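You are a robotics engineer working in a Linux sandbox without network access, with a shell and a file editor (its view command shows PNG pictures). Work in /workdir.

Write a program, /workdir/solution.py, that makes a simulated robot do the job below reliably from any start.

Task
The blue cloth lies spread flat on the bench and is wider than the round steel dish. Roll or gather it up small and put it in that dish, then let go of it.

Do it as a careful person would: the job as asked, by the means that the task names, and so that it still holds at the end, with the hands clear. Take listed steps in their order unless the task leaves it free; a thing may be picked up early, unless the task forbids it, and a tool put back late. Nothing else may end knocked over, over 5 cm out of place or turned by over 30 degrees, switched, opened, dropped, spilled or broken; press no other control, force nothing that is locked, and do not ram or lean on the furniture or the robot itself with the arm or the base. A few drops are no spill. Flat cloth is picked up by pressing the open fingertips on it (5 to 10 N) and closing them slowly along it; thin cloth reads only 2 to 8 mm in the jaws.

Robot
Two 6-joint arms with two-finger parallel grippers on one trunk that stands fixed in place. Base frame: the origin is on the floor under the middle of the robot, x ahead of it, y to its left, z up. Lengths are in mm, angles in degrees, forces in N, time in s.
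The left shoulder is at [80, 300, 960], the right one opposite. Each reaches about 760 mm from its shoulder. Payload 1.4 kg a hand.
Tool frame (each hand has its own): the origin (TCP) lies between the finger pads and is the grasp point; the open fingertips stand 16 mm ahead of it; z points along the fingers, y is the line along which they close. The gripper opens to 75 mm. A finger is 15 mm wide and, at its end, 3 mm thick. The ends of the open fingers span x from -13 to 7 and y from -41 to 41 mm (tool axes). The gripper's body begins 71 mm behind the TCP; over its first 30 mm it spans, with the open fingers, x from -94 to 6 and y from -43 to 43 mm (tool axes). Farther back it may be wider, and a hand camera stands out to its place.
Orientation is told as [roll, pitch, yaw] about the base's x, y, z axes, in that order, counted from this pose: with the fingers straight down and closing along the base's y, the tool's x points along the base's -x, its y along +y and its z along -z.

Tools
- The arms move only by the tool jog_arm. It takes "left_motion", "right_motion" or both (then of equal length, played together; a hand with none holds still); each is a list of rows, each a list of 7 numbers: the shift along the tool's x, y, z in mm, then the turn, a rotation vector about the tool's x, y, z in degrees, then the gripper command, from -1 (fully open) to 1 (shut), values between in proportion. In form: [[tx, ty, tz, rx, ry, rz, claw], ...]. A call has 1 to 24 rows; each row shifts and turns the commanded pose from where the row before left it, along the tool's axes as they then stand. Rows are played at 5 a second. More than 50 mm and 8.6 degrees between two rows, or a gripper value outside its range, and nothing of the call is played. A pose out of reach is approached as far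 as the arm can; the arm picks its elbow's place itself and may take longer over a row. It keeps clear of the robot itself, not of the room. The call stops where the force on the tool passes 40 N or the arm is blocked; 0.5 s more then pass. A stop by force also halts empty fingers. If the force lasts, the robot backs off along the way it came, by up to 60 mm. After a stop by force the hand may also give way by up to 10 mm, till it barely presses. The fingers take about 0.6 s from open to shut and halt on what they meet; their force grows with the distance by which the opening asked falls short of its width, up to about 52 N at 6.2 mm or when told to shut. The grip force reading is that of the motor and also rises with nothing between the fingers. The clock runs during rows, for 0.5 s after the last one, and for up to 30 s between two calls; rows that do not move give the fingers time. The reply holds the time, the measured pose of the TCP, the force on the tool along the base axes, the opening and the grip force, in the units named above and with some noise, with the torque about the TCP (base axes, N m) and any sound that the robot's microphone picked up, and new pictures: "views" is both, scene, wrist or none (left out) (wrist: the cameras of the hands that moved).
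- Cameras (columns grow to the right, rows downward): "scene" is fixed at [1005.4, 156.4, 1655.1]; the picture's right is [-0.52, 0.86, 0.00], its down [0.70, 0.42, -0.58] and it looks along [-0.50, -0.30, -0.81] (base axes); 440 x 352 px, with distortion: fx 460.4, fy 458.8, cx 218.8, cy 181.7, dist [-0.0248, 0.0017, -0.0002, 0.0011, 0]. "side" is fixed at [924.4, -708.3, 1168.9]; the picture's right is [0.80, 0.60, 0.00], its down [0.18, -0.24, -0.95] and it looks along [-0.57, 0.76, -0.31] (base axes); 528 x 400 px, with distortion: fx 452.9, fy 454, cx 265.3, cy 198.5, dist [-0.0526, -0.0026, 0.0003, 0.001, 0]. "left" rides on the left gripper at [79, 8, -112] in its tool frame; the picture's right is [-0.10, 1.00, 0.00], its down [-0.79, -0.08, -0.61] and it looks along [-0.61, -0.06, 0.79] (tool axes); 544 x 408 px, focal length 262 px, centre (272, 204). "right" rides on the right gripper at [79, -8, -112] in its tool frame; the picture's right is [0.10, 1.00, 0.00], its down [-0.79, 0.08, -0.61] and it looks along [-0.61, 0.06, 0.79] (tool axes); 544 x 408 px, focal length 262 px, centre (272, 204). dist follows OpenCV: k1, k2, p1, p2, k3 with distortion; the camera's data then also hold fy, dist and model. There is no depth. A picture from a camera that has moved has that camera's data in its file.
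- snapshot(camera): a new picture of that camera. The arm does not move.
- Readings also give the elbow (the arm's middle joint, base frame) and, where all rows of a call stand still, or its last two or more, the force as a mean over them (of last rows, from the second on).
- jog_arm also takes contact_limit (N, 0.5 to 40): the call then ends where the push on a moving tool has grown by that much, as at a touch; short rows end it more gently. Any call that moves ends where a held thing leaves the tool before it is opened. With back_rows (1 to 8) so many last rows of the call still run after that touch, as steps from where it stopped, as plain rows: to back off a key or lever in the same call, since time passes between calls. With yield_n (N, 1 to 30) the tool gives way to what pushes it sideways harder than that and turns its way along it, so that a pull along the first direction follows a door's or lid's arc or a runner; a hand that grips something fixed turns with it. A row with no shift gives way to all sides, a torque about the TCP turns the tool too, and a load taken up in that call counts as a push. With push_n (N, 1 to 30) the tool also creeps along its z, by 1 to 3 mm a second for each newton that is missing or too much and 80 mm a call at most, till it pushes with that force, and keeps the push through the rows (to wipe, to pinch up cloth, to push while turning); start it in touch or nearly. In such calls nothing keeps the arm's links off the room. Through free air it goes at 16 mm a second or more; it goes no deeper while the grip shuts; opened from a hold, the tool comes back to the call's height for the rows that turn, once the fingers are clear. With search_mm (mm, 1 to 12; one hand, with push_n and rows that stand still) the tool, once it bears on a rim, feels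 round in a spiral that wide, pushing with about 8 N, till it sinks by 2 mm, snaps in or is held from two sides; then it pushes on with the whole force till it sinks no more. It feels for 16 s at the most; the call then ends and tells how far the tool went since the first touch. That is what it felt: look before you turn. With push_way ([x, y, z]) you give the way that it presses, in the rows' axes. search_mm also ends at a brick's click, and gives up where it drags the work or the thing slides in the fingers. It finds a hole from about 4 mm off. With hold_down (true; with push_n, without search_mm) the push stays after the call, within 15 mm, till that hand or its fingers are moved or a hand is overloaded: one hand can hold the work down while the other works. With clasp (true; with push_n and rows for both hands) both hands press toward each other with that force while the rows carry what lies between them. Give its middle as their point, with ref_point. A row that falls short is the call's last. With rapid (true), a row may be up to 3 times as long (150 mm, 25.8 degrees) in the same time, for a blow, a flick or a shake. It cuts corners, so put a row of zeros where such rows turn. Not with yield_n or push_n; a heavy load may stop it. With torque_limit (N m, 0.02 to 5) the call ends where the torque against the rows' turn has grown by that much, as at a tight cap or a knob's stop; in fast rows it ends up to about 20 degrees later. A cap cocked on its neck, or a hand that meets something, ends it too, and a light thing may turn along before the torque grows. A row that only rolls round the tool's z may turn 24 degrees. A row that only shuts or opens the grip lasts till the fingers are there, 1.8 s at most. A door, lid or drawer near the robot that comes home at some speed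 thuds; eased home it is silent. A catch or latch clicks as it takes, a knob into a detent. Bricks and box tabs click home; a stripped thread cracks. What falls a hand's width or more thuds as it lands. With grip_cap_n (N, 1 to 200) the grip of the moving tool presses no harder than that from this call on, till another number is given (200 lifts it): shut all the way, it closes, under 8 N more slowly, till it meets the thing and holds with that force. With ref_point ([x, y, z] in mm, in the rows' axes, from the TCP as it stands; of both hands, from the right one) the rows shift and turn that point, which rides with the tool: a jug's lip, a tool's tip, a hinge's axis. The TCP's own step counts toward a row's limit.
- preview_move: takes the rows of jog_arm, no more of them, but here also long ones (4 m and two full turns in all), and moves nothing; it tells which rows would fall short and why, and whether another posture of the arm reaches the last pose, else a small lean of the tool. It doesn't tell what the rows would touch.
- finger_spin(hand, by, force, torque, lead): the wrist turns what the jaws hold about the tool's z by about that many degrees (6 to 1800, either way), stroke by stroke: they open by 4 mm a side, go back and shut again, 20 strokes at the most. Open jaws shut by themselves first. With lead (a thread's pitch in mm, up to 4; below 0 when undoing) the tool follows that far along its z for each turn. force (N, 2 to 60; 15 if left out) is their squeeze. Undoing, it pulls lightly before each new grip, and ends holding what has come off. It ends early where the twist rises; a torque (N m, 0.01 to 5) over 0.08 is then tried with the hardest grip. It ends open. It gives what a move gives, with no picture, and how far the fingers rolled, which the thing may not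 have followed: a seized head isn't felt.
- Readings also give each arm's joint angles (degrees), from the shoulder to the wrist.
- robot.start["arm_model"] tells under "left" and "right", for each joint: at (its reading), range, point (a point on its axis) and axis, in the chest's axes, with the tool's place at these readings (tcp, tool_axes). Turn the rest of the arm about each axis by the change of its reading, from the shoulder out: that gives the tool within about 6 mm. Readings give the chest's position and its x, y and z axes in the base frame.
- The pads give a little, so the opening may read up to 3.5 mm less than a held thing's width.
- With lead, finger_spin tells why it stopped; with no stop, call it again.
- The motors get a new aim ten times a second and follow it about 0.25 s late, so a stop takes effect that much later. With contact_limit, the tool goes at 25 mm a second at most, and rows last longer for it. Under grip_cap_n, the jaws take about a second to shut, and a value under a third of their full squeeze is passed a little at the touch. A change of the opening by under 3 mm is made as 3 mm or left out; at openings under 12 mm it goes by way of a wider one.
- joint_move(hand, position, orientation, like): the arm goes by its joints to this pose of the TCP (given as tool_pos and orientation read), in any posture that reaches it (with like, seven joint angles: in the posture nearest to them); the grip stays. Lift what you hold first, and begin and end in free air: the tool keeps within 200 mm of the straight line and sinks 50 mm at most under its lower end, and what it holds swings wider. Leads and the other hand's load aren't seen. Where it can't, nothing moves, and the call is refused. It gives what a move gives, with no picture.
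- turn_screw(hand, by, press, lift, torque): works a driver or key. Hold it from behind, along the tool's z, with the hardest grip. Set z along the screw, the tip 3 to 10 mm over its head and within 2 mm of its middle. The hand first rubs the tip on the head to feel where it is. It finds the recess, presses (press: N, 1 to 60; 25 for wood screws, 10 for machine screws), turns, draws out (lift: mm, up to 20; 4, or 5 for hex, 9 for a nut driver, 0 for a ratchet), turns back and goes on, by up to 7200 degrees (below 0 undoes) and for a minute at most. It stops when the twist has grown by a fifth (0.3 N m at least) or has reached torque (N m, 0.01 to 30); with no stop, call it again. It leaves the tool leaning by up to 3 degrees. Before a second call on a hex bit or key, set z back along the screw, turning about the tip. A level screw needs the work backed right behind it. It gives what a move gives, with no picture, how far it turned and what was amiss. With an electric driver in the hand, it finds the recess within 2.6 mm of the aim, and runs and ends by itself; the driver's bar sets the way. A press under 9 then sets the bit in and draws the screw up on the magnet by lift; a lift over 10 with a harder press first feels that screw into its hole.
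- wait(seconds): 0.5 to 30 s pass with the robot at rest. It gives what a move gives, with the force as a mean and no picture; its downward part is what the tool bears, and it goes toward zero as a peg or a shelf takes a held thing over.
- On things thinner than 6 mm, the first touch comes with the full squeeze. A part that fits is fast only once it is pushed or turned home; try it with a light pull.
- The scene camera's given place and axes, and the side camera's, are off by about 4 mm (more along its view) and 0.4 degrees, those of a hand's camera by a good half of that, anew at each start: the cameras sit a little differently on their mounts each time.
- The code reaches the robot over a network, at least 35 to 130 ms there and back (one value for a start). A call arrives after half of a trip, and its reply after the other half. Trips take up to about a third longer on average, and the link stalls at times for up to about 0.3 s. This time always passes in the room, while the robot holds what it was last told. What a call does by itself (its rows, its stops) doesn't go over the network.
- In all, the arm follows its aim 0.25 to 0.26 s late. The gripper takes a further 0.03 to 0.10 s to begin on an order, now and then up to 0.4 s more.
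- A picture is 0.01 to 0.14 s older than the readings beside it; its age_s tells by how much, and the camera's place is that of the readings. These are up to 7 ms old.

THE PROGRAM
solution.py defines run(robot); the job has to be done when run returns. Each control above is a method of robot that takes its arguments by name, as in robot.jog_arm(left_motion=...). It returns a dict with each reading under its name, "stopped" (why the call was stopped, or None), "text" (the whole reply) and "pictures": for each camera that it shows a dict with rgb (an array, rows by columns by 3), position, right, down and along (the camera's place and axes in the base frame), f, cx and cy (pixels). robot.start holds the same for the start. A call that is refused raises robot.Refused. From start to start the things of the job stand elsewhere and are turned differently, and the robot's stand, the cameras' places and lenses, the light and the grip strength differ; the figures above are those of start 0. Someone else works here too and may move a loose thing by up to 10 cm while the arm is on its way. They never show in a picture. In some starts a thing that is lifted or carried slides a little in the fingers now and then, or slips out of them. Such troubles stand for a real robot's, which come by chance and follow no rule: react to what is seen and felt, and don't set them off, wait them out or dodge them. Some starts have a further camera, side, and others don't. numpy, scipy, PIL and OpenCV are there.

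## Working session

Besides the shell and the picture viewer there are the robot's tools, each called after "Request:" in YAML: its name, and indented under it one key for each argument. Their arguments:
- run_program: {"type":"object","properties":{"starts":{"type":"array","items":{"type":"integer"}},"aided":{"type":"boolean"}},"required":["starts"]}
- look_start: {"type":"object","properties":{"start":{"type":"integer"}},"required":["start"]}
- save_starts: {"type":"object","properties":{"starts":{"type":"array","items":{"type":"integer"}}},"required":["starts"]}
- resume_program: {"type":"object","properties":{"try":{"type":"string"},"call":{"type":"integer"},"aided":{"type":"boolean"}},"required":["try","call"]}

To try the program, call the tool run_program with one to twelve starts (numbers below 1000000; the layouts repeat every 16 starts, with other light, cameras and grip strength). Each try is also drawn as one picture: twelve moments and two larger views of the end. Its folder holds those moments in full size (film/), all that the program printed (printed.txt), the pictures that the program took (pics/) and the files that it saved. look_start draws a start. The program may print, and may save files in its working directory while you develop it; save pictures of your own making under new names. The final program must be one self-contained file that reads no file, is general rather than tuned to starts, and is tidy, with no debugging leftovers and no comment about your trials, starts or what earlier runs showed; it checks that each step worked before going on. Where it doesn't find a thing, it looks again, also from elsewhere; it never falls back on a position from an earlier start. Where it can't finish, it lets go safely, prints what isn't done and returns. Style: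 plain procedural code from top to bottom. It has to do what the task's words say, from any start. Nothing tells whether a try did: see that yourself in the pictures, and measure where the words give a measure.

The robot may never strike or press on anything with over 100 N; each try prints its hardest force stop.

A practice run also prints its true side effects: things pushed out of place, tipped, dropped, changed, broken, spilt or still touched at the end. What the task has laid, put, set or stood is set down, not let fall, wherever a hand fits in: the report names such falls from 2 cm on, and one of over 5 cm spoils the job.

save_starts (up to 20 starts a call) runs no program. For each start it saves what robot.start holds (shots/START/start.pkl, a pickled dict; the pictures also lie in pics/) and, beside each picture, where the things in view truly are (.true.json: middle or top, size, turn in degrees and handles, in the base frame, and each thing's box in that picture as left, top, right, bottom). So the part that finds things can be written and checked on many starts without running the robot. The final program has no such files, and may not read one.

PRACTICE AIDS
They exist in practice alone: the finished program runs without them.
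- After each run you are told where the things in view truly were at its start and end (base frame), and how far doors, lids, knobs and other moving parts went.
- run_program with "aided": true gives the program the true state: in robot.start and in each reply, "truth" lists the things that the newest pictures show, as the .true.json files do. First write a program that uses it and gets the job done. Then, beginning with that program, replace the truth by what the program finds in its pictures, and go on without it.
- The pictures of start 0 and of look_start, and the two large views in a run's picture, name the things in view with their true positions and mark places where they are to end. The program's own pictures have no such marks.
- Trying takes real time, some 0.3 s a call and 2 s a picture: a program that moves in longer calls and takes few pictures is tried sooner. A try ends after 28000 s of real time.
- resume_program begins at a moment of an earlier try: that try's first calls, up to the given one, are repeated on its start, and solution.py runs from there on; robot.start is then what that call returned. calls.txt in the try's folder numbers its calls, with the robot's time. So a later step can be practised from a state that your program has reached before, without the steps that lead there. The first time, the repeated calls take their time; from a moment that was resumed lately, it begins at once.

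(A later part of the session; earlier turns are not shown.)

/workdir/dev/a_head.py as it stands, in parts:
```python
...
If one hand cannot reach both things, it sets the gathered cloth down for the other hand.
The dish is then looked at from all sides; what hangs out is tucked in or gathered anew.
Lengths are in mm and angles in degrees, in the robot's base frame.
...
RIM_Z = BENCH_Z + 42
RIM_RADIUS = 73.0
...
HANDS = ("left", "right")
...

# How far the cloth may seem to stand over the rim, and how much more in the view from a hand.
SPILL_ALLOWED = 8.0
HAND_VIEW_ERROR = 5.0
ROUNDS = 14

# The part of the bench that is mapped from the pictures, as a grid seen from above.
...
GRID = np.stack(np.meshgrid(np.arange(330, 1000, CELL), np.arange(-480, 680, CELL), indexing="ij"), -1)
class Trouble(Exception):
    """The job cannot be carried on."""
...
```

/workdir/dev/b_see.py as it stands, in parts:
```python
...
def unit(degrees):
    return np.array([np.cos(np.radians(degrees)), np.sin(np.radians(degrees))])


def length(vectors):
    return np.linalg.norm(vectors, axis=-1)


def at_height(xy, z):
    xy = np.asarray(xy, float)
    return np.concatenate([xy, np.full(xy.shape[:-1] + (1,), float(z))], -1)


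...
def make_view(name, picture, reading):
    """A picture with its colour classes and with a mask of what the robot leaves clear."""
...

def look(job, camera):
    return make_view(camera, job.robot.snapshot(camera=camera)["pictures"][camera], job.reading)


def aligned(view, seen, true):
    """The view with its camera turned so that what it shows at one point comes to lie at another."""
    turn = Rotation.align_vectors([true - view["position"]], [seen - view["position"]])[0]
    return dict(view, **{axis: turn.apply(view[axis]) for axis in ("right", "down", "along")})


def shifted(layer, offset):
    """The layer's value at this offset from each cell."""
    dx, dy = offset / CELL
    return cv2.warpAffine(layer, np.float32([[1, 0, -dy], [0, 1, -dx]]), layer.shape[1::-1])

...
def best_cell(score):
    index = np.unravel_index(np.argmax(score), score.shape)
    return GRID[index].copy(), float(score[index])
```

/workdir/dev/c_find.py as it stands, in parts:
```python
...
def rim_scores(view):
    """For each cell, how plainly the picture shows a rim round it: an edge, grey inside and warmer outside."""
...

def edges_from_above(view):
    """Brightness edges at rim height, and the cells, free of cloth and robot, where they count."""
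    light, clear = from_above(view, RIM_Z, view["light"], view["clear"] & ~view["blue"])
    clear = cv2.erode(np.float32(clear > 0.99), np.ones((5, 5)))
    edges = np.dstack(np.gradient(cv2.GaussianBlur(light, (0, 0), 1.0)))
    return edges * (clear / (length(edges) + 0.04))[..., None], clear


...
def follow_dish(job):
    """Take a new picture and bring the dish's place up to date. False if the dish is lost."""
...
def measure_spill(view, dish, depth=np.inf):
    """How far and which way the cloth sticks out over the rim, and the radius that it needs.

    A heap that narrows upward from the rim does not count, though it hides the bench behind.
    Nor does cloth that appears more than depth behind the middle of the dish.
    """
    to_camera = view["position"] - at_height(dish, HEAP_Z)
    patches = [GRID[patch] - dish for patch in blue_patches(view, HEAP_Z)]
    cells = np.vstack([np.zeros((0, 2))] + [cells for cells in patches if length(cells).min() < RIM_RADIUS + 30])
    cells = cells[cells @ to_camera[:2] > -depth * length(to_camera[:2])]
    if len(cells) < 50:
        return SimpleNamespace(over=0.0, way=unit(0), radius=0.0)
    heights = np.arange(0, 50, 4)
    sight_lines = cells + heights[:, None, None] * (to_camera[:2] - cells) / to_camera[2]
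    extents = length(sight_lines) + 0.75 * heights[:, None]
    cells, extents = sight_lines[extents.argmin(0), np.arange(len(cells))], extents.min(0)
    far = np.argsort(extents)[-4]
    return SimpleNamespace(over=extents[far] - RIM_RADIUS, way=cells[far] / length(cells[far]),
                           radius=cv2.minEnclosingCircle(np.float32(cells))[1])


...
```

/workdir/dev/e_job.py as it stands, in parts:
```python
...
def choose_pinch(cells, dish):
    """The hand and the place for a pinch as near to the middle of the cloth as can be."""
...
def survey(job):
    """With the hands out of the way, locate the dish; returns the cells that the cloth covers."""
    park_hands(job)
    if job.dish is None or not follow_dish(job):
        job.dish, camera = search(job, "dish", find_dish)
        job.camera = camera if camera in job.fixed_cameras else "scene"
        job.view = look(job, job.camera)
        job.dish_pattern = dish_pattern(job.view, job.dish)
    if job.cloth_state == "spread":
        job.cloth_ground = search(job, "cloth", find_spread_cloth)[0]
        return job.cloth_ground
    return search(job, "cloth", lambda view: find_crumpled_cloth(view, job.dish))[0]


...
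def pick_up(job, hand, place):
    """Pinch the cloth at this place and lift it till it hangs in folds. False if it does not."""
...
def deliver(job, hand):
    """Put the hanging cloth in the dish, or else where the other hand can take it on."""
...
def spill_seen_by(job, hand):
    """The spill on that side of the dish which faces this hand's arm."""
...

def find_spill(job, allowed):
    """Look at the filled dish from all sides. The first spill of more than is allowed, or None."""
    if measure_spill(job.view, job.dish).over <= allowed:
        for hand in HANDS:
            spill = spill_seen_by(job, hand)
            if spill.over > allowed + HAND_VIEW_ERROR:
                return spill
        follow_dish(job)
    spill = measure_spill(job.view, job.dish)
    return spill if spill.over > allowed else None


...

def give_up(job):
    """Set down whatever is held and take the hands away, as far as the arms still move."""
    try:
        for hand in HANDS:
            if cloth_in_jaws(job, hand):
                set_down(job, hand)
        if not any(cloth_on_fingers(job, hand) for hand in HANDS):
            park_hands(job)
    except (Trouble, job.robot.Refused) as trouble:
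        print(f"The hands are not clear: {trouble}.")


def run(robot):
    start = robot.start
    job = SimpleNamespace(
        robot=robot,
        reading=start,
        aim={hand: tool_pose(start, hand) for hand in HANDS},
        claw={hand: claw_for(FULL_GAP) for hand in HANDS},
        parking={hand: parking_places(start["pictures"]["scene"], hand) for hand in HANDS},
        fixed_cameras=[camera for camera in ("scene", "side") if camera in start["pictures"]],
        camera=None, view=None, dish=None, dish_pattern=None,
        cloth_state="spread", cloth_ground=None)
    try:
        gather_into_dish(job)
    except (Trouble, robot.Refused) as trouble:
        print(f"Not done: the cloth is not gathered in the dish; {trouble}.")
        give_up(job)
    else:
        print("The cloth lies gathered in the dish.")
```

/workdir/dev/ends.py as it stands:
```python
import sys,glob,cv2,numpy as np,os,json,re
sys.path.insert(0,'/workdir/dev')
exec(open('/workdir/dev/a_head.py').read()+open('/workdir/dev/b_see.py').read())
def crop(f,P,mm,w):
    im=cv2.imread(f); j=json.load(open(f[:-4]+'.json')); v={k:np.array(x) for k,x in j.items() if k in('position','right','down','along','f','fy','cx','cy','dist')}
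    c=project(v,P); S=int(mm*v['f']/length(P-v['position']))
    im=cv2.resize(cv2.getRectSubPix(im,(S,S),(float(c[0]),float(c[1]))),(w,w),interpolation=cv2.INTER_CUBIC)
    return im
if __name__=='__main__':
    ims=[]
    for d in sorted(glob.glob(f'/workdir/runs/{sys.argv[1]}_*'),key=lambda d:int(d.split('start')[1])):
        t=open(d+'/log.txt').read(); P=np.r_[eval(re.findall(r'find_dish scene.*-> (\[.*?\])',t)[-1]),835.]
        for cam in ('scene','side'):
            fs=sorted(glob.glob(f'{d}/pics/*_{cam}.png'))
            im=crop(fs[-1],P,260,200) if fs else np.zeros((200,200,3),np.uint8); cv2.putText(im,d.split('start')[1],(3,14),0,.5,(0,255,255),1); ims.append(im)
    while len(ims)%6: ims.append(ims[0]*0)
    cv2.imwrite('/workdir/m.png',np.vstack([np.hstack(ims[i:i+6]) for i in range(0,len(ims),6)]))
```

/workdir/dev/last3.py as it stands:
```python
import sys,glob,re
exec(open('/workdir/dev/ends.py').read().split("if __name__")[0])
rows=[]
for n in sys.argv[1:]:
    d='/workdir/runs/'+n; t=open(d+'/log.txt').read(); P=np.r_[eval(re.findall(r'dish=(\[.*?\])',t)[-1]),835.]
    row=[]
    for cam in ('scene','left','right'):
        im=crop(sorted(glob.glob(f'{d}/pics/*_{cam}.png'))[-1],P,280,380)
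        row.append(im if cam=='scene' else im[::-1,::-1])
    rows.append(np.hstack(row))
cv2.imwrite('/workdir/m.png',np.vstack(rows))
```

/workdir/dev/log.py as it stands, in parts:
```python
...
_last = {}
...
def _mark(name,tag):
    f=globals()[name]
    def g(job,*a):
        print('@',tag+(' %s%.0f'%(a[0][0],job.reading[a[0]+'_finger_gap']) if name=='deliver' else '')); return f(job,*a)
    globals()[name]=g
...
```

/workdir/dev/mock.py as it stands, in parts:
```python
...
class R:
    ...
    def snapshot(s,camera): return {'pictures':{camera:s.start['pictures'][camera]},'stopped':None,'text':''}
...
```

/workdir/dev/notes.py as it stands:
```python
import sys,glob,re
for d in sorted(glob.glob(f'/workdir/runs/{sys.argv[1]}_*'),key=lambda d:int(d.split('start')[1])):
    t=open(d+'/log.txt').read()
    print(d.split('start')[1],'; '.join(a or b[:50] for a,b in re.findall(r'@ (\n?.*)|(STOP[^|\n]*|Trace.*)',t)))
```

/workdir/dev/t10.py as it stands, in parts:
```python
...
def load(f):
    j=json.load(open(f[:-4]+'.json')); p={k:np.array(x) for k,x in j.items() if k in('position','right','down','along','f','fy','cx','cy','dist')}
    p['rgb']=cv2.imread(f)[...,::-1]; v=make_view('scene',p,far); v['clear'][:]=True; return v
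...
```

```bash
cd /workdir; sed -n 56,150p runs/023_start1002/log.txt | cut -c1-260; cd dev; python3 last3.py 023_start730041 023_start1002
```

```text
# follow 0.77 other 0.44 seen 0.42
* follow_dish dish=[666, -154] -> True
@ h80 r74 R94/46 t84 c19 d0
* measure_spill scene [666, -154] -> spill(7,<55,r74)
  r t80 n3 aim [656, -156, 838] at [659, -156, 851] tilt 37 F [-9, -1, 1] gap 7.6/37  | c [682, -151, 838] rel [13, -14] top 880 open 0.22 r 74/853 60/826 60/820 89/849 own 66/838 89/849 54/817 31/818 dish [669, -137, 821]
  r t87 n1 aim [656, -156, 838] at [662, -155, 853] tilt 38 F [1, 0, 0] gap 34.6/0  | c [684, -152, 839] rel [15, -15] top 881 open 0.23 r 75/861 60/826 60/824 97/839 own 66/838 97/839 54/817 32/818 dish [669, -137, 821]
  r t89 n6 aim [656, -156, 900] at [656, -158, 889] tilt 39 F [10, 3, -2] gap 34.6/0  | c [683, -151, 841] rel [14, -14] top 882 open 0.23 r 75/861 60/826 61/825 96/841 own 65/837 96/841 54/817 32/818 dish [669, -137, 821]
  r t91 n7 aim [656, -156, 1000] at [655, -156, 990] tilt 48 F [0, -2, -2] gap 74.5/0  | c [683, -151, 841] rel [14, -14] top 882 open 0.23 r 75/861 60/826 61/825 96/841 own 65/837 96/841 54/817 32/818 dish [669, -137, 821]
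# share 0.00 claw -1.0
* cloth_on_fingers dish=[666, -154] right -> False
* wind_in dish=[666, -154] right -> None
  r t93 n4 aim [681, -150, 920] at [678, -152, 925] tilt 47 F [-14, -4, -2] gap 49.7/0  | c [683, -151, 841] rel [14, -14] top 882 open 0.23 r 75/861 60/826 61/825 96/841 own 65/837 96/841 54/817 32/818 dish [669, -137, 821]
# follow 0.78 other 0.44 seen 0.44
* follow_dish dish=[666, -154] -> True
  r t95 n8 aim [681, -150, 830] at [685, -150, 846] tilt 43 F [-9, -2, 1] gap 49.7/0  | c [686, -149, 837] rel [17, -12] top 871 open 0.23 r 74/851 62/827 60/824 94/844 own 65/836 94/844 54/817 32/818 dish [669, -137, 821]
  r t97 n7 aim [681, -150, 920] at [681, -151, 910] tilt 46 F [13, 3, 0] gap 49.7/0  | c [685, -149, 839] rel [16, -12] top 877 open 0.23 r 79/859 62/826 60/825 96/841 own 65/836 96/841 54/817 33/818 dish [669, -137, 821]
  r t98 n2 aim [632, -162, 920] at [632, -163, 910] tilt 35 F [1, -1, -2] gap 49.7/0  | c [685, -149, 839] rel [16, -12] top 877 open 0.23 r 79/859 62/826 60/825 96/841 own 65/836 96/841 54/817 33/818 dish [669, -137, 821]
# follow 0.78 other 0.44 seen 0.42
* follow_dish dish=[666, -154] -> True
  r t101 n8 aim [632, -162, 830] at [636, -160, 845] tilt 32 F [-12, -4, 2] gap 49.7/0  | c [686, -149, 836] rel [17, -12] top 877 open 0.22 r 79/859 62/827 62/828 83/858 own 61/832 83/858 45/816 34/818 dish [669, -137, 821]
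  r t103 n7 aim [632, -162, 920] at [631, -163, 908] tilt 34 F [2, 0, -2] gap 49.7/0  | c [685, -148, 838] rel [16, -11] top 877 open 0.24 r 79/858 62/827 62/828 95/834 own 64/834 95/834 51/817 34/818 dish [669, -137, 821]
  r t104 n1 aim [632, -162, 920] at [632, -162, 909] tilt 35 F [2, 0, -1] gap 49.7/0  | c [685, -148, 838] rel [16, -11] top 877 open 0.24 r 79/858 62/827 62/828 95/834 own 64/834 95/834 51/817 34/818 dish [669, -137, 821]
  r t105 n6 aim [632, -162, 1000] at [632, -163, 988] tilt 42 F [-3, 0, -3] gap 74.5/0  | c [685, -148, 838] rel [16, -11] top 877 open 0.24 r 79/858 62/827 62/828 95/834 own 64/834 95/834 51/817 34/818 dish [669, -137, 821]
# share 0.00 claw -1.0
* cloth_on_fingers dish=[666, -154] right -> False
  r t108 n11 aim [360, -300, 960] at [364, -299, 960] tilt 20 F [4, 1, 1] gap 74.5/0  | c [685, -148, 838] rel [16, -11] top 877 open 0.24 r 79/858 62/827 62/828 95/834 own 64/834 95/834 51/817 34/818 dish [669, -137, 821]
# follow 0.79 other 0.43 seen 0.42
* follow_dish dish=[666, -154] -> True
* find_crumpled_cloth scene [666, -154] -> cells([673, -160],14368)
@ F80 r73 R95/34 t77 c19 d0
* measure_spill scene [666, -154] -> spill(7,<60,r73)
  l t112 n12 aim [476, -12, 1020] at [476, -10, 1024] tilt 33 F [-10, 7, -6] gap 74.8/0  | c [685, -148, 838] rel [16, -11] top 877 open 0.24 r 79/858 62/827 62/828 95/834 own 64/834 95/834 51/817 34/818 dish [669, -137, 821]
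  l t115 n12 aim [360, 300, 960] at [363, 301, 960] tilt 20 F [3, -1, 1] gap 74.8/0  | c [685, -148, 838] rel [16, -11] top 877 open 0.24 r 79/858 62/827 62/828 95/834 own 64/834 95/834 51/817 34/818 dish [669, -137, 821]
@ Lw97 r81
* measure_spill left [666, -154] -> spill(24,<-115,r81)
@ TUCK
  r t119 n12 aim [636, -199, 905] at [637, -202, 912] tilt 34 F [-2, 0, 0] gap 16.5/0  | c [685, -148, 838] rel [16, -11] top 877 open 0.24 r 79/858 62/827 62/828 95/834 own 64/834 95/834 51/817 34/818 dish [669, -137, 821]
# follow 0.78 other 0.44 seen 0.42
* follow_dish dish=[666, -154] -> True
  r t121 n7 aim [636, -199, 844] at [639, -201, 859] tilt 31 F [0, 0, 4] gap 16.5/0  | c [686, -148, 838] rel [17, -11] top 877 open 0.23 r 79/858 62/827 65/836 87/826 own 63/832 87/826 51/817 34/818 dish [669, -137, 821]
  r t123 n2 aim [636, -199, 834] at [641, -202, 857] tilt 31 F [-8, -2, 3] gap 15.7/1  | c [686, -149, 838] rel [17, -12] top 877 open 0.23 r 79/858 62/827 62/828 80/835 own 63/832 85/824 50/817 34/818 dish [669, -137, 821]
  r t124 n5 aim [656, -158, 834] at [664, -192, 856] tilt 37 F [7, -3, 4] gap 15.9/1  | c [691, -134, 838] rel [21, -8] top 877 open 0.22 r 80/858 61/826 63/827 79/833 own 62/833 81/822 47/817 32/818 dish [670, -126, 821]
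  r t127 n8 aim [656, -158, 920] at [655, -161, 911] tilt 39 F [4, 0, -1] gap 15.4/0  | c [689, -124, 839] rel [19, -7] top 877 open 0.23 r 79/858 61/827 67/836 95/844 own 67/841 95/844 54/817 32/818 dish [670, -117, 821]
  r t128 n2 aim [681, -150, 920] at [681, -153, 929] tilt 47 F [6, 0, 1] gap 50.5/0  | c [689, -124, 839] rel [19, -7] top 877 open 0.23 r 79/858 61/827 67/836 95/844 own 67/841 95/844 54/817 32/818 dish [670, -117, 821]
# follow 0.18 other 0.69 seen 0.43
@ JUMP [0, 18]
* follow_dish dish=[666, -136] -> True
  r t129 n1 aim [681, -150, 920] at [681, -153, 929] tilt 47 F [-1, -1, 1] gap 50.5/0  | c [689, -124, 839] rel [19, -7] top 877 open 0.23 r 79/858 61/827 67/836 95/844 own 67/841 95/844 54/817 32/818 dish [670, -117, 821]
  r t131 n6 aim [681, -150, 1000] at [681, -153, 989] tilt 53 F [15, 3, 3] gap 75.1/0  | c [689, -124, 839] rel [19, -7] top 877 open 0.23 r 79/858 61/827 67/836 95/844 own 67/841 95/844 54/817 32/818 dish [670, -117, 821]
# share 0.00 claw -1.0
* cloth_on_fingers dish=[666, -136] right -> False
* tuck_in dish=[666, -136] spill(24,<-115,r81) -> None
  r t134 n13 aim [360, -300, 960] at [363, -299, 959] tilt 20 F [4, 0, 2] gap 75.1/0  | c [689, -124, 839] rel [19, -7] top 877 open 0.23 r 79/858 61/827 67/836 95/844 own 67/841 95/844 54/817 32/818 dish [670, -117, 821]
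# follow 0.69 other 0.47 seen 0.45
* follow_dish dish=[666, -136] -> True
* find_crumpled_cloth scene [666, -136] -> cells([675, -144],14220)
@ F81 r71 R95/44 t77 c20 d20
* measure_spill scene [666, -136] -> spill(8,<68,r71)
  l t138 n12 aim [482, -4, 1020] at [482, -2, 1025] tilt 33 F [-5, 3, -3] gap 74.8/0  | c [689, -124, 839] rel [19, -7] top 877 open 0.23 r 79/858 61/827 67/836 95/844 own 67/841 95/844 54/817 32/818 dish [670, -117, 821]
  l t141 n12 aim [360, 300, 960] at [363, 301, 960] tilt 20 F [3, 0, 1] gap 74.8/0  | c [689, -124, 839] rel [19, -7] top 877 open 0.23 r 79/858 61/827 67/836 95/844 own 67/841 95/844 54/817 32/818 dish [670, -117, 821]
@ Lw90 r77
* measure_spill left [666, -136] -> spill(17,<-113,r77)
@ TUCK
  r t145 n12 aim [637, -182, 905] at [636, -184, 911] tilt 35 F [5, 1, 1] gap 16.2/0  | c [689, -124, 839] rel [19, -7] top 877 open 0.23 r 79/858 61/827 67/836 95/844 own 67/841 95/844 54/817 32/818 dish [670, -117, 821]
# follow 0.69 other 0.48 seen 0.45
* follow_dish dish=[666, -136] -> True
  r t147 n7 aim [637, -182, 844] at [640, -184, 858] tilt 32 F [-7, -2, 2] gap 16.2/0  | c [689, -123, 838] rel [19, -6] top 877 open 0.23 r 79/858 61/827 63/827 90/833 own 66/837 90/833 54/817 32/818 dish [670, -117, 821]
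  r t148 n2 aim [637, -182, 834] at [644, -184, 855] tilt 32 F [-3, -1, 3] gap 16.2/0  | c [689, -123, 838] rel [19, -6] top 877 open 0.23 r 79/858 61/827 62/826 88/828 own 65/835 88/828 53/817 33/818 dish [670, -117, 821]
  r t150 n4 aim [653, -147, 834] at [665, -163, 856] tilt 38 F [-2, -3, 2] gap 15.9/1  | c [690, -97, 839] rel [21, 0] top 877 open 0.23 r 79/858 61/827 60/820 79/841 own 65/837 77/825 49/817 34/818 dish [669, -97, 821]
  r t153 n8 aim [653, -147, 920] at [653, -151, 911] tilt 40 F [15, 3, 1] gap 15.7/0  | c [688, -97, 839] rel [19, -1] top 877 open 0.24 r 78/858 61/826 61/820 92/830 own 65/836 92/830 54/817 34/818 dish [669, -96, 821]
  r t154 n2 aim [680, -132, 920] at [681, -135, 930] tilt 48 F [7, 1, 2] gap 49.7/0  | c [688, -97, 839] rel [19, -1] top 877 open 0.24 r 78/858 61/826 61/820 92/830 own 65/836 92/830 54/817 34/818 dish [669, -96, 821]
# follow 0.12 other 0.61 seen 0.44
@ JUMP [0, 22]
* follow_dish dish=[666, -114] -> True
  r t155 n1 aim [680, -132, 920] at [681, -135, 929] tilt 48 F [0, -1, 2] gap 49.7/0  | c [688, -97, 839] rel [19, -1] top 877 open 0.24 r 78/858 61/826 61/820 92/830 own 65/836 92/830 54/817 34/818 dish [669, -96, 821]
  r t157 n6 aim [680, -132, 1000] at [680, -134, 988] tilt 54 F [1, 0, -1] gap 74.5/0  | c [688, -97, 839] rel [19, -1] top 877 open 0.24 r 78/858 61/826 61/820 92/830 own 65/836 92/830 54/817 34/818 dish [669, -96, 821]
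# share 0.00 claw -1.0
* cloth_on_fingers dish=[666, -114] right -> False
* tuck_in dish=[666, -114] spill(17,<-113,r77) -> None
  r t160 n13 aim [360, -300, 960] at [365, -300, 961] tilt 20 F [3, 0, 2] gap 74.5/0  | c [688, -97, 839] rel [19, -1] top 877 open 0.24 r 78/858 61/826 61/820 92/830 own 65/836 92/830 54/817 34/818 dish [669, -96, 821]
# follow 0.64 other 0.41 seen 0.47
* follow_dish dish=[666, -114] -> True
* find_crumpled_cloth scene [666, -114] -> cells([678, -118],13480)
@ F81 r76 R92/30 t77 c19 d41
* measure_spill scene [666, -114] -> spill(8,<65,r76)
  l t163 n12 aim [489, 7, 1020] at [488, 9, 1024] tilt 33 F [-6, 5, -4] gap 74.8/0  | c [688, -97, 839] rel [19, -1] top 877 open 0.24 r 78/858 61/826 61/820 92/830 own 65/836 92/830 54/817 34/818 dish [669, -96, 821]
  l t167 n12 aim [360, 300, 960] at [362, 301, 960] tilt 20 F [3, -1, 1] gap 74.8/0  | c [688, -97, 839] rel [19, -1] top 877 open 0.24 r 78/858 61/826 61/820 92/830 own 65/836 92/830 54/817 34/818 dish [669, -96, 821]
@ Lw85 r80
* measure_spill left [666, -114] -> spill(12,<41,r80)
  r t169 n9 aim [523, -158, 1020] at [522, -161, 1023] tilt 26 F [-8, -3, -4] gap 74.5/0  | c [688, -97, 839] rel [19, -1] top 877 open 0.24 r 78/858 61/826 61/820 92/830 own 65/836 92/830 54/817 34/818 dish [669, -96, 821]
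  r t172 n9 aim [360, -300, 960] at [361, -300, 960] tilt 19 F [3, 1, 1] gap 74.5/0  | c [688, -97, 839] rel [19, -1] top 877 open 0.24 r 78/858 61/826 61/820 92/830 own 65/836 92/830 54/817 34/818 dish [669, -96, 821]
@ Rw90 r77
* measure_spill right [666, -114] -> spill(17,<-84,r77)
* choose_pinch cells([678, -118],13480) [666, -114] -> (right,[678, -118])
  r t176 n14 aim [668, -121, 905] at [668, -123, 913] tilt 45 F [-10, -3, -1] gap 64.5/0  | c [688, -97, 839] rel [19, -1] top 877 open 0.24 r 78/858 61/826 61/820 92/830 own 65/836 92/830 54/817 34/818 dish [669, -96, 821]
```

View /workdir/m.png

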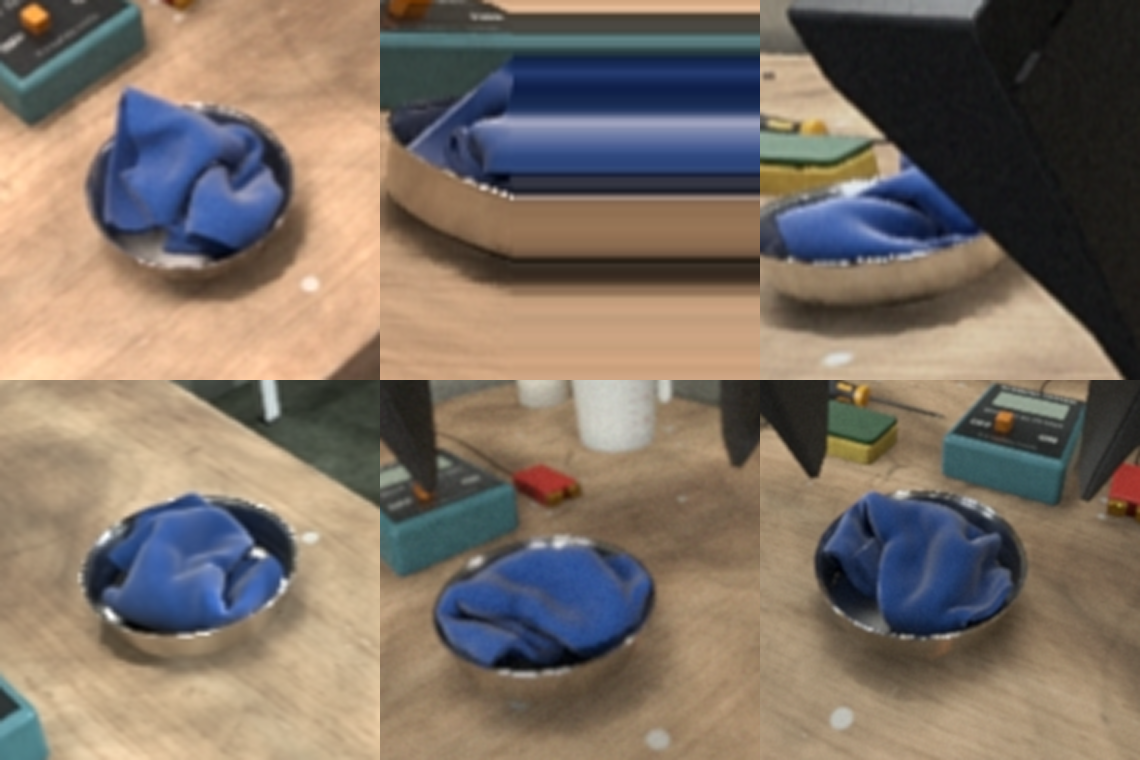

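```bash
cd /workdir/dev; ls ../runs | sed 's/_.*//' | sort | uniq -c | tr '\n' ';'; echo; for r in 012 013 014 015 016 017 018 020 021 022; do echo "== $r"; python3 notes.py $r 2>/dev/null | grep TUCK | sed -E 's/ t[0-9]+ c([0-9]+)/ c\1/g; s/h[0-9]+ r[0-9]+ R[0-9\/]+ c[0-9]+ d[0-9]+; //g; s/OOR \[[^]]*\]; /OOR; /g' | cut -c1-600; done
```

```text
      1 002;      1 003;      6 005;     12 006;     12 009;     12 010;     12 011;     12 012;     12 013;     12 014;     12 015;     10 016;     12 017;     12 018;     12 019;     10 023;
== 012
308 GO l6; F84 r75 R80/59 c8 d0; TUCK; F76 r73 R82/63 c16 d0
312 GO l6; F85 r77 R87/15 c9 d0; TUCK; F94 r81 R94/26 c7 d1; TUCK; F96 r81 R95/30 c7 d7; TUCK; F86 r76 R92/47 c8 d11; GO l4; F97 r83 R109/16 c18 d11; TUCK; F84 r78 R91/54 c9 d11
315 GO l4; F80 r76 R79/58 c5 d0; TUCK; F70 r69 R73/57 c12 d0
== 013
317 GO l8; heap; GO r9; F83 r75 R98/24 c10 d0; TUCK; F83 r73 R89/44 c16 d0; TUCK; F74 r74 R72/49 c17 d0
320 GO l5; heap; GO r9; F96 r84 R100/36 c18 d12; TUCK; F82 r77 R78/53 c18 d12; TUCK; F88 r78 R89/51 c13 d22; TUCK; F86 r73 R87/54 c17 d22; GO r13; F80 r73 R69/46 c14 d22
== 014
== 015
340 GO l7; OOR; F74 r71 R78/69 c3 d0; Lw76 r68; Rw86 r74; TUCK; F80 r74 R75/56 c15 d0; Lw82 r75; Rw76 r70; F80 r74 R75/56 c15 d0
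== 016
== 017
202 mode c; GO l6; GO r7; DROP; GO r9; F77 r74 R93/15 c24 d0; Lw91 r74; TUCK; F78 r72 R82/38 c13 d0; Lw81 r77; Rw87 r75; F78 r72 R82/38 c13 d0
207 mode h; GO l8; F81 r71 R82/65 c17 d0; F81 r71 R82/65 c17 d0; TUCK; F80 r69 R70/56 c5 d0; Lw67 r64; Rw74 r71; F80 r69 R70/56 c5 d0
212 mode d2; GO l7; DROP; GO l7; F106 r81 R98/36 c12 d0; F106 r81 R98/36 c12 d0; TUCK; F74 r68 R68/44 c13 d0; Lw74 r67; Rw79 r69; F74 r68 R68/44 c13 d0
== 018
201 mode b; GO l6; DROP; GO l8; OOR; F102 r88 R94/37 c14 d0; F102 r88 R94/37 c14 d0; TUCK; F104 r89 R91/37 c12 d0; F104 r89 R91/37 c12 d0; TUCK; F106 r89 R90/13 c10 d0; F106 r89 R90/13 c10 d0; TUCK; F107 r89 R89/18 c8 d0; F107 r89 R89/18 c8 d0; GO l11; OOR; F79 r71 R73/54 c7 d0; Lw76 r70; Rw69 r65; F79 r71 R73/54 c7 d0
202 mode c; GO l7; GO r8; DROP; GO r9; F79 r76 R116/20 c29 d0; Lw118 r89; TUCK; F87 r81 R110/25 c9 d0; F87 r81 R110/25 c9 d0; TUCK; F78 r72 R102/23 c1 d0; Lw89 r85; TUCK; F78 r72 R99/37 c6 d0; Lw82 r78; Rw88 r84; F78 r72 R99/37 c6 d0
215 mode b2; GO l7; DROP; GO r6; F88 r77 R101/20 c34 d0; F88 r77 R101/20 c34 d0; TUCK; F84 r78 R97/21 c16 d1; F84 r78 R97/21 c16 d1; TUCK; F90 r81 R98/31 c9 d1; F90 r81 R98/31 c9 d1; TUCK; F87 r81 R89/48 c12 d1; F87 r81 R89/48 c12 d1; GO r9; F74 r68 R68/49 c3 d1; Lw76 r66; Rw76 r67; F74 r67 R68/49 c3 d1
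228 mode c; GO l7; DROP; GO l7; F86 r78 R81/56 c3 d0; F86 r78 R81/56 c3 d0; TUCK; F76 r70 R68/42 c8 d0; Lw75 r71; Rw74 r70; F76 r70 R68/42 c8 d0
== 020
== 021
== 022
```

```bash
cd /workdir/dev; cat log.py; cat build.py; cat notes.py
```

```text
# ======== development wrapper
import io, contextlib, time, pickle, traceback
def _truth(r, name):
    for t in r.get('truth') or []:
        if name in t['name']: return t
_last = {}
def _rep(job):
    t = _truth(job.reading, 'cloth'); dd = _truth(job.reading, 'dish') or _last.get('d')
    if dd: _last['d'] = dd; _last.setdefault('d0',np.array(dd['centre'][:2]))
    if t and dd:
        d = np.array(dd['centre']) * [1, 1, 0]; c = np.array(t['centre'])
        o = d if length((c - d)[:2]) < 90 else c * [1, 1, 0]
        f = lambda K: ' '.join('%d/%d' % (np.hypot(*(np.array(k) - o)[:2]), k[2]) for k in K)
        return ' | c %s rel %s top %d open %.2f r %s own %s dish %s' % (c.astype(int).tolist(), (c - d)[:2].astype(int).tolist(), t['top_z'], t['lies_open'], f(t['corners']), f(t['own_corners']), np.int32(dd['centre']).tolist())
    return ''
def _fmt(x):
    if isinstance(x, np.ndarray): return str(np.round(x).astype(int).tolist()) if x.size < 5 else 'cells(%s,%d)'%(_fmt(x.mean(0)),len(x)*4)
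    if isinstance(x, SimpleNamespace): return 'spill(%d,<%d,r%d)' % (x.over, np.degrees(np.arctan2(x.way[1],x.way[0])), x.radius) if hasattr(x, 'over') else ('dish=' + _fmt(x.dish))
    if isinstance(x, dict): return x.get('name', 'dict')
    if isinstance(x, (list, tuple)): return '(' + ','.join(_fmt(k) for k in x[:3]) + ')'
    if isinstance(x, float): return '%.1f' % x
    return str(x)
def _trace(name):
    f = globals()[name]
    def g(*a, **k):
        out = f(*a, **k); print('*', name, ' '.join(_fmt(x) for x in a), '->', _fmt(out)); return out
    globals()[name] = g
_play = play
def play(job, hand, rows):
    ok = _play(job, hand, rows); r = job.reading
    print('  %s t%.0f n%d aim %s at %s tilt %d F %s gap %.1f/%d %s' % (hand[0], r['clock'], len(rows), _fmt(job.aim[hand][0]), _fmt(np.array(r[hand + '_tool_pos'])), -r[hand + '_orientation'][1], _fmt(np.array(r[hand + '_ft_force'])), r[hand + '_finger_gap'], r[hand + '_grasp_force'], ('STOP ' + str(r['stopped'])) if r['stopped'] else 'OOR' if 'out of reach' in r['text'] else '') + _rep(job))
    if 'out of reach' in r['text']: print('@ OOR', [l for l in r['text'].split('\n') if 'out of reach' in l])
    _last['job']=job
    return ok
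_ms=measure_spill
def measure_spill(view,dish,**kw):
    s=_ms(view,dish,**kw); job=_last.get('job'); t=job and _truth(job.reading,'cloth'); dd=_last.get('d')
    if job and job.cloth_state!='spread':
        tag=('h' if 1 in job.claw.values() else 'F' if view['name'] not in HANDS else view['name'][0].upper()+'w')+'%d r%d'%(s.over+73,s.radius)
        if t and dd and view['name'] not in HANDS:
            d=np.array(dd['centre']); K=np.array(t['corners']+t['own_corners']); r=length(K[:,:2]-d[:2]); k=np.argmax(r)
            tag+=' R%d/%d t%d c%d d%d'%(r[k],K[k,2]-800,t['top_z']-800,length(np.array(t['centre'][:2])-d[:2]),length(d[:2]-_last['d0']))
            if r[k]>170: tag='heap'
        print('@',tag)
    return s
def _mark(name,tag):
    f=globals()[name]
    def g(job,*a):
        print('@',tag+(' %s%.0f'%(a[0][0],job.reading[a[0]+'_finger_gap']) if name=='deliver' else '')); return f(job,*a)
    globals()[name]=g
_mark('tuck_in','TUCK'); _mark('deliver','GO')
def _share(job,hand):
    view = look(job, hand)
    position, axes = tool_pose(job.reading, hand)
    half = job.reading[hand + "_finger_gap"] / 2
    tips = position + box_corners((0,), (-half, half), (TIPS_AHEAD,)) @ axes.T
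    under_tips = silhouette(view, [np.vstack([rod_points(tip, tip - [0, 0, 25], 10) for tip in tips])])
    s=np.sum(view["blue"] & under_tips)/np.sum(under_tips); print('# share %.2f claw %.1f'%(s,job.claw[hand])); return s>0.2
cloth_on_fingers=_share
import inspect as _i
def _fd(job):
    job.view = look(job, job.camera)
    edges, clear = edges_from_above(job.view)
    known_edges, wall = job.dish_pattern
    whole = np.sum(known_edges**2)
    in_view = slide(clear, length(known_edges)**2)
    agreement = slide(edges[..., 0], known_edges[..., 0]) + slide(edges[..., 1], known_edges[..., 1])
    scores = 2 * agreement / (in_view + slide(length(edges)**2, wall) + 0.2 * whole)
    distance = length(GRID - job.dish)
    place, score = best_cell(scores * (distance < 130))
    unmoved = scores[distance < 2].max()
    print('# follow %.2f other %.2f seen %.2f'%(unmoved,(scores*(distance<130)*(distance>12)).max(),in_view[distance < 2].max()/whole))
    if score > max(0.5, unmoved + 0.1):
        print('@ JUMP',_fmt(place-job.dish)); job.dish = place
        return True
    ok=unmoved > 0.3 or in_view[distance < 2].max() < 0.3 * whole
    if not ok: print('@ LOST')
    return ok
follow_dish=_fd
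_run = run
def run(robot):
    b = io.StringIO()
    try:
        with contextlib.redirect_stdout(b):
            if 'setup' in globals(): setup(robot)
            for n in ('find_dish','follow_dish','find_spread_cloth','find_crumpled_cloth','cloth_moved','measure_spill','choose_pinch','handover_spot','cloth_on_fingers','pick_up','lower_over','tuck_in','wind_in','set_down'):
                if n in globals(): _trace(n)
            _run(robot)
    except Exception as e:
        b.write(traceback.format_exc())
    finally: open('log.txt', 'w').write(b.getvalue())
    print(b.getvalue().strip().split('\n')[-1][:60])
import sys,os,pickle
os.chdir('/workdir/dev')
s=''.join(open(f).read() for f in ('a_head.py','b_see.py','c_find.py','d_move.py','e_job.py'))
if len(sys.argv)>1:
    cam={int(i):tuple(round(float(x),1) for x in pickle.load(open(f'/workdir/shots/{i}/start.pkl','rb'))['pictures']['scene']['position']) for i in os.listdir('/workdir/shots')}
    s+=f'\n_CAM={cam}\ndef which(robot):\n    return min(_CAM,key=lambda k:length(np.array(_CAM[k])-robot.start["pictures"]["scene"]["position"]))\n'
    for f in sys.argv[1:]: s+=open(f).read()
open('/workdir/solution.py','w').write(s); compile(s,'s','exec')
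import sys,glob,re
for d in sorted(glob.glob(f'/workdir/runs/{sys.argv[1]}_*'),key=lambda d:int(d.split('start')[1])):
    t=open(d+'/log.txt').read()
    print(d.split('start')[1],'; '.join(a or b[:50] for a,b in re.findall(r'@ (\n?.*)|(STOP[^|\n]*|Trace.*)',t)))
```

```bash
cd /workdir/dev; cat t26.py; nproc; ls ../shots | wc -l
```

```text
import os,pickle,json,glob,sys
exec(''.join(open(f).read() for f in ('a_head.py','b_see.py','c_find.py')))
rows=[]
for i in sorted(map(int,os.listdir('../shots'))):
    if i<int(sys.argv[1]): continue
    s=pickle.load(open(f'../shots/{i}/start.pkl','rb')); T={}
    for f in glob.glob(f'../shots/{i}/**/*.true.json',recursive=True):
        j=json.load(open(f)); j=j if isinstance(j,list) else [v for v in j.values() if isinstance(v,list)][0]
        for t in j: T[t['name']]=t
    d=np.array(T['steel parts dish']['centre'][:2]); c=np.array(T['microfibre cloth']['centre'][:2])
    v=make_view('scene',s['pictures']['scene'],s)
    g,=from_above(v,RIM_Z,v['green']&~v['blue']); sc=(rim_scores(v)-cv2.blur(g,(55,55)))*(least_reach(GRID)<FULL_REACH+RIM_RADIUS)
    p,a=best_cell(sc*(length(GRID-d)<30)); b=(sc*(length(GRID-d)>=30)).max()
    cells=find_spread_cloth(v); sq=length(GRID-c)<100; bl,cl=from_above(v,BENCH_Z+3,v['blue'],v['clear'])
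    rows.append((i,a,b,length(p-d),999 if cells is None else length(cells.mean(0)-c),(bl*cl)[sq].sum()/max(cl[sq].sum(),1),cl[sq].mean(),from_above(v,RIM_Z,v['clear'])[0][length(GRID-d)<80].mean(),'side' in s['pictures']))
R=np.array(rows); np.set_printoptions(suppress=True,precision=2,linewidth=150)
print('start true other derr cerr blue clothseen dishseen side'); print(np.percentile(R,[0,5,50,95,100],axis=0)[:,1:]); print('no side:',R[R[:,8]==0,0])
print(R[(R[:,1]<.62)|(R[:,2]>.47)|(R[:,3]>12)|(R[:,4]>18)|(R[:,5]<.97)])
2
128
```

```bash
cd /workdir/dev; cat > t27.py <<'E'
import os,pickle,json,glob,sys
exec(''.join(open(f).read() for f in ('a_head.py','b_see.py','c_find.py')))
out=[]
for i in sorted(map(int,os.listdir('../shots'))):
    s=pickle.load(open(f'../shots/{i}/start.pkl','rb')); T={}
    for f in glob.glob(f'../shots/{i}/**/*.true.json',recursive=True):
        j=json.load(open(f)); j=j if isinstance(j,list) else [v for v in j.values() if isinstance(v,list)][0]
        for t in j: T[t['name']]=t
    d=np.array(T['steel parts dish']['centre'][:2])
    r=dict(i=i,d=d)
    for cam in ('scene','side'):
        v=make_view(cam,s['pictures'][cam],s)
        p,a=best_cell(rim_scores(v)*(length(GRID-d)<60))
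        r[cam]=(p,a,np.array(v['position']))
    out.append(r)
pickle.dump(out,open('/tmp/t27.pkl','wb'))
E
python3 -W ignore t27.py; cat > t28.py <<'E'
import pickle,numpy as np
np.set_printoptions(suppress=True,precision=1,linewidth=150)
O=pickle.load(open('/tmp/t27.pkl','rb'))
def info(p,cam):
    ray=np.r_[p,842]-cam; L=np.linalg.norm(ray); u=ray/L
    return (np.eye(3)-np.outer(u,u))[:2,:2]/(16+(L*0.007)**2)
R=[]
for r in O:
    (p,a,c),(q,b,e)=r['scene'],r['side']; A,B=info(p,c),info(q,e)
    f=np.linalg.solve(A+B,A@p+B@q)
    v=r['d']-e[:2]; v/=np.linalg.norm(v); n=np.array([-v[1],v[0]])
    R.append([r['i'],r['i']%16,*(p-r['d']),np.linalg.norm(p-r['d']),(q-r['d'])@v,(q-r['d'])@n,b*100,np.linalg.norm(f-r['d'])])
R=np.array(R)
print('ex ey |scene| side_along side_lat score |fused|')
print(np.percentile(R[:,2:],[0,5,25,50,75,95,100],axis=0)); print(R[:,2:].mean(0),R[:,2:].std(0))
print(R[np.argsort(-R[:,4])[:12]]); print(R[np.argsort(-R[:,8])[:12]])
E
python3 t28.py
```

```text
ex ey |scene| side_along side_lat score |fused|
[[-14.  -17.    1.  -16.6  -5.7  34.5   0.5]
 [-10.   -9.    1.4  -6.2  -3.4  52.4   1.2]
 [ -3.   -3.    3.6   1.4  -0.5  58.8   2.3]
 [  1.    0.    5.8   5.2   1.6  68.7   4. ]
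 [  3.    3.    9.3   8.9   4.2  74.4   6.3]
 [  8.    9.   13.4  17.3   7.4  80.9   9.1]
 [ 11.   13.   17.3  26.1  15.2  84.7  13.1]]
[-0.1 -0.1  6.7  5.1  1.8 66.7  4.5] [5.3 5.5 3.8 6.9 3.4 9.7 2.5]
[[  1002.      10.      -3.     -17.      17.3     -8.6     -0.5     59.6      7.9]
 [730043.      11.      11.     -11.      15.6      3.       1.1     61.4      6.4]
 [  1008.       0.       8.     -13.      15.3     17.8      2.7     71.      10.2]
 [   222.      14.     -12.       9.      15.       4.6     -5.7     64.8     13.1]
 [   231.       7.      -7.      13.      14.8     -2.5      4.4     61.9      8.8]
 [   208.       0.     -14.       3.      14.3     17.5     -2.4     62.2      9.2]
 [730041.       9.      10.      -9.      13.5     11.8      7.6     74.1      6.1]
 [730051.       3.      -6.     -12.      13.4      6.7     -2.5     77.2      3.8]
 [ 52023.       7.       3.      13.      13.3     -0.1     -1.4     74.8      5. ]
 [   234.      10.      -3.      13.      13.3     26.1      5.1     57.2      7.5]
 [    17.       1.     -13.      -1.      13.      24.4      6.1     51.6      6.7]
 [ 52039.       7.       1.      13.      13.       9.5      0.5     73.3      6.2]]
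[[ 222.    14.   -12.     9.    15.     4.6   -5.7   64.8   13.1]
 [ 216.     8.    -3.    11.    11.4   14.6    6.1   65.4   10.6]
 [1008.     0.     8.   -13.    15.3   17.8    2.7   71.    10.2]
 [ 177.     1.    -9.    -7.    11.4    2.6    7.2   64.     9.6]
 [ 230.     6.    -1.    -4.     4.1   -0.8   15.2   34.5    9.5]
 [ 193.     1.    -9.     1.     9.1    9.6    7.3   51.8    9.2]
 [ 208.     0.   -14.     3.    14.3   17.5   -2.4   62.2    9.2]
 [ 231.     7.    -7.    13.    14.8   -2.5    4.4   61.9    8.8]
 [ 235.    11.    -9.    -1.     9.1    9.9    2.8   73.9    8.6]
 [  13.    13.     4.    -2.     4.5   10.6    9.4   58.     8.5]
 [ 211.     3.   -10.     2.    10.2   11.7    6.6   69.7    8.4]
 [ 238.    14.    -2.     9.     9.2   -7.1    3.3   60.     8.2]]
```

```bash
cd /workdir/dev; mkdir -p v1parts; cp a_head.py b_see.py c_find.py d_move.py e_job.py log.py v1parts/; python3 - <<'E'
import re
def sub(f,a,b):
    s=open(f).read(); assert s.count(a)==1,(f,a,s.count(a)); open(f,'w').write(s.replace(a,b))
def where(a):
    return [f for f in ('a_head.py','b_see.py','c_find.py','d_move.py','e_job.py') if a in open(f).read()][0]
def rep(a,b): sub(where(a),a,b)
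rep('''The dish is then looked at from all sides; what hangs out is tucked in or gathered anew.''',
    '''The dish is then looked at from all sides; if the cloth hangs out, it is gathered anew.''')
rep('''# How far the cloth may seem to stand over the rim, and how much more in the view from a hand.
SPILL_ALLOWED = 8.0
HAND_VIEW_ERROR = 5.0
ROUNDS = 14
''','''# How far the tip of a fold may seem to stand over the rim: at first, and after several goes.
SPILL_ALLOWED, SPILL_LIMIT = 8.0, 16.0
HAND_VIEW_ERROR = 5.0
ROUNDS = 12
''')
rep('''def look(job, camera):
    return make_view(camera, job.robot.snapshot(camera=camera)["pictures"][camera], job.reading)


def aligned(view, seen, true):
    """The view with its camera turned so that what it shows at one point comes to lie at another."""
    turn = Rotation.align_vectors([true - view["position"]], [seen - view["position"]])[0]
    return dict(view, **{axis: turn.apply(view[axis]) for axis in ("right", "down", "along")})
''','''def aligned(view, seen, true):
    """The view with its camera turned so that what it shows at one point comes to lie at another."""
    turn = Rotation.align_vectors([true - view["position"]], [seen - view["position"]])[0]
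    return dict(view, **{axis: turn.apply(view[axis]) for axis in ("right", "down", "along")})


def look(job, camera):
    view = make_view(camera, job.robot.snapshot(camera=camera)["pictures"][camera], job.reading)
    return aligned(view, *job.corrections[camera]) if camera in job.corrections else view
''')
rep('''def edges_from_above(view):''','''def cross_sight_lines(job):
    """Place the dish where the fixed cameras agree best, and correct each of them by that."""
    job.corrections = {}
    sightings, misses = {}, 0
    for camera in job.fixed_cameras:
        view = look(job, camera)
        seen, score = best_cell(rim_scores(view) * (length(GRID - job.dish) < 40))
        if score > 0.5:
            sightings[camera] = at_height(seen, RIM_Z)
            ray = sightings[camera] - view["position"]
            misses = misses + length(np.cross(at_height(GRID - seen, 0), ray / length(ray)))**2
    if sightings:
        job.dish = best_cell(-misses)[0]
        job.corrections = {camera: (seen, at_height(job.dish, RIM_Z)) for camera, seen in sightings.items()}


def edges_from_above(view):''')
rep('''    """How far and which way the cloth sticks out over the rim, and the radius that it needs.
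''','''    """How far and which way the cloth sticks out over the rim.
''')
rep('''SimpleNamespace(over=0.0, way=unit(0), radius=0.0)''','''SimpleNamespace(over=0.0, way=unit(0))''')
rep('''    return SimpleNamespace(over=extents[far] - RIM_RADIUS, way=cells[far] / length(cells[far]),
                           radius=cv2.minEnclosingCircle(np.float32(cells))[1])''','''    return SimpleNamespace(over=extents[far] - RIM_RADIUS, way=cells[far] / length(cells[far]))''')
rep('''        job.camera = camera if camera in job.fixed_cameras else "scene"
''','''        cross_sight_lines(job)
        job.camera = camera if camera in job.fixed_cameras else "scene"
''')
s=open('e_job.py').read()
a=s.index('def find_spill('); b=s.index('def give_up(')
s=s[:a]+'''def within_rim(job, allowed):
    """Whether the cloth, seen from all sides, stands out over the rim by no more than is allowed."""
    if measure_spill(job.view, job.dish).over > allowed:
        return False
    if any(spill_seen_by(job, hand).over > allowed + HAND_VIEW_ERROR for hand in HANDS):
        return False
    follow_dish(job)
    return measure_spill(job.view, job.dish).over <= allowed


def gather_into_dish(job):
    allowed = SPILL_ALLOWED
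    for done in range(ROUNDS + 1):
        cells = survey(job)
        in_dish = job.cloth_state == "set down" and length(cells.mean(0) - job.dish) < RIM_RADIUS
        if in_dish:
            if within_rim(job, allowed):
                return
            allowed = min(allowed + 2, SPILL_LIMIT)
        if done == ROUNDS:
            raise Trouble("it sticks out over the rim" if in_dish else "it could not be brought there")
        hand, place = choose_pinch(cells, job.dish)
        try:
            if pick_up(job, hand, place):
                deliver(job, hand)
        except Slipped:
            print("The fingers do not have the cloth; looking for it again.")


'''+s[b:]
s=s.replace("camera=None, view=None,","corrections={}, camera=None, view=None,")
open('e_job.py','w').write(s)
l=open('log.py').read()
l=l.replace("'spill(%d,<%d,r%d)' % (x.over, np.degrees(np.arctan2(x.way[1],x.way[0])), x.radius)","'spill(%d,<%d)' % (x.over, np.degrees(np.arctan2(x.way[1],x.way[0])))")
l=l.replace("'%d r%d'%(s.over+73,s.radius)","'%d'%(s.over+73)")
l=l.replace("_mark('tuck_in','TUCK'); ","").replace("'tuck_in',","'cross_sight_lines',")
l=l.replace("""tag+=' R%d/%d t%d c%d d%d'%(r[k],K[k,2]-800,t['top_z']-800,length(np.array(t['centre'][:2])-d[:2]),length(d[:2]-_last['d0']))""",
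"""tag+=' R%d/%d t%d c%d,%d d%d'%(r[k],K[k,2]-800,t['top_z']-800,*(np.array(t['centre'][:2])-d[:2]),length(d[:2]-_last['d0']))""")
open('log.py','w').write(l)
E
cat > x7.py <<'E'

_n=[0]
def within_rim(job, allowed):
    a=measure_spill(job.view, job.dish).over
    b=max(spill_seen_by(job, hand).over for hand in HANDS)
    ok=a<=SPILL_ALLOWED and b<=SPILL_ALLOWED+HAND_VIEW_ERROR
    print('@','OK' if ok else 'BAD')
    _n[0]+=1
    return _n[0]>=3
E
python3 build.py x7.py log.py; python3 -W ignore mock.py 1002; grep -E "cross|find_dish|Trace|Error" /tmp/mk/log.txt | head
```

```text
* cloth_on_fingers dish=[672, -144] right -> False
* find_dish scene -> [666, -154]
* cross_sight_lines dish=[672, -144] -> None
```

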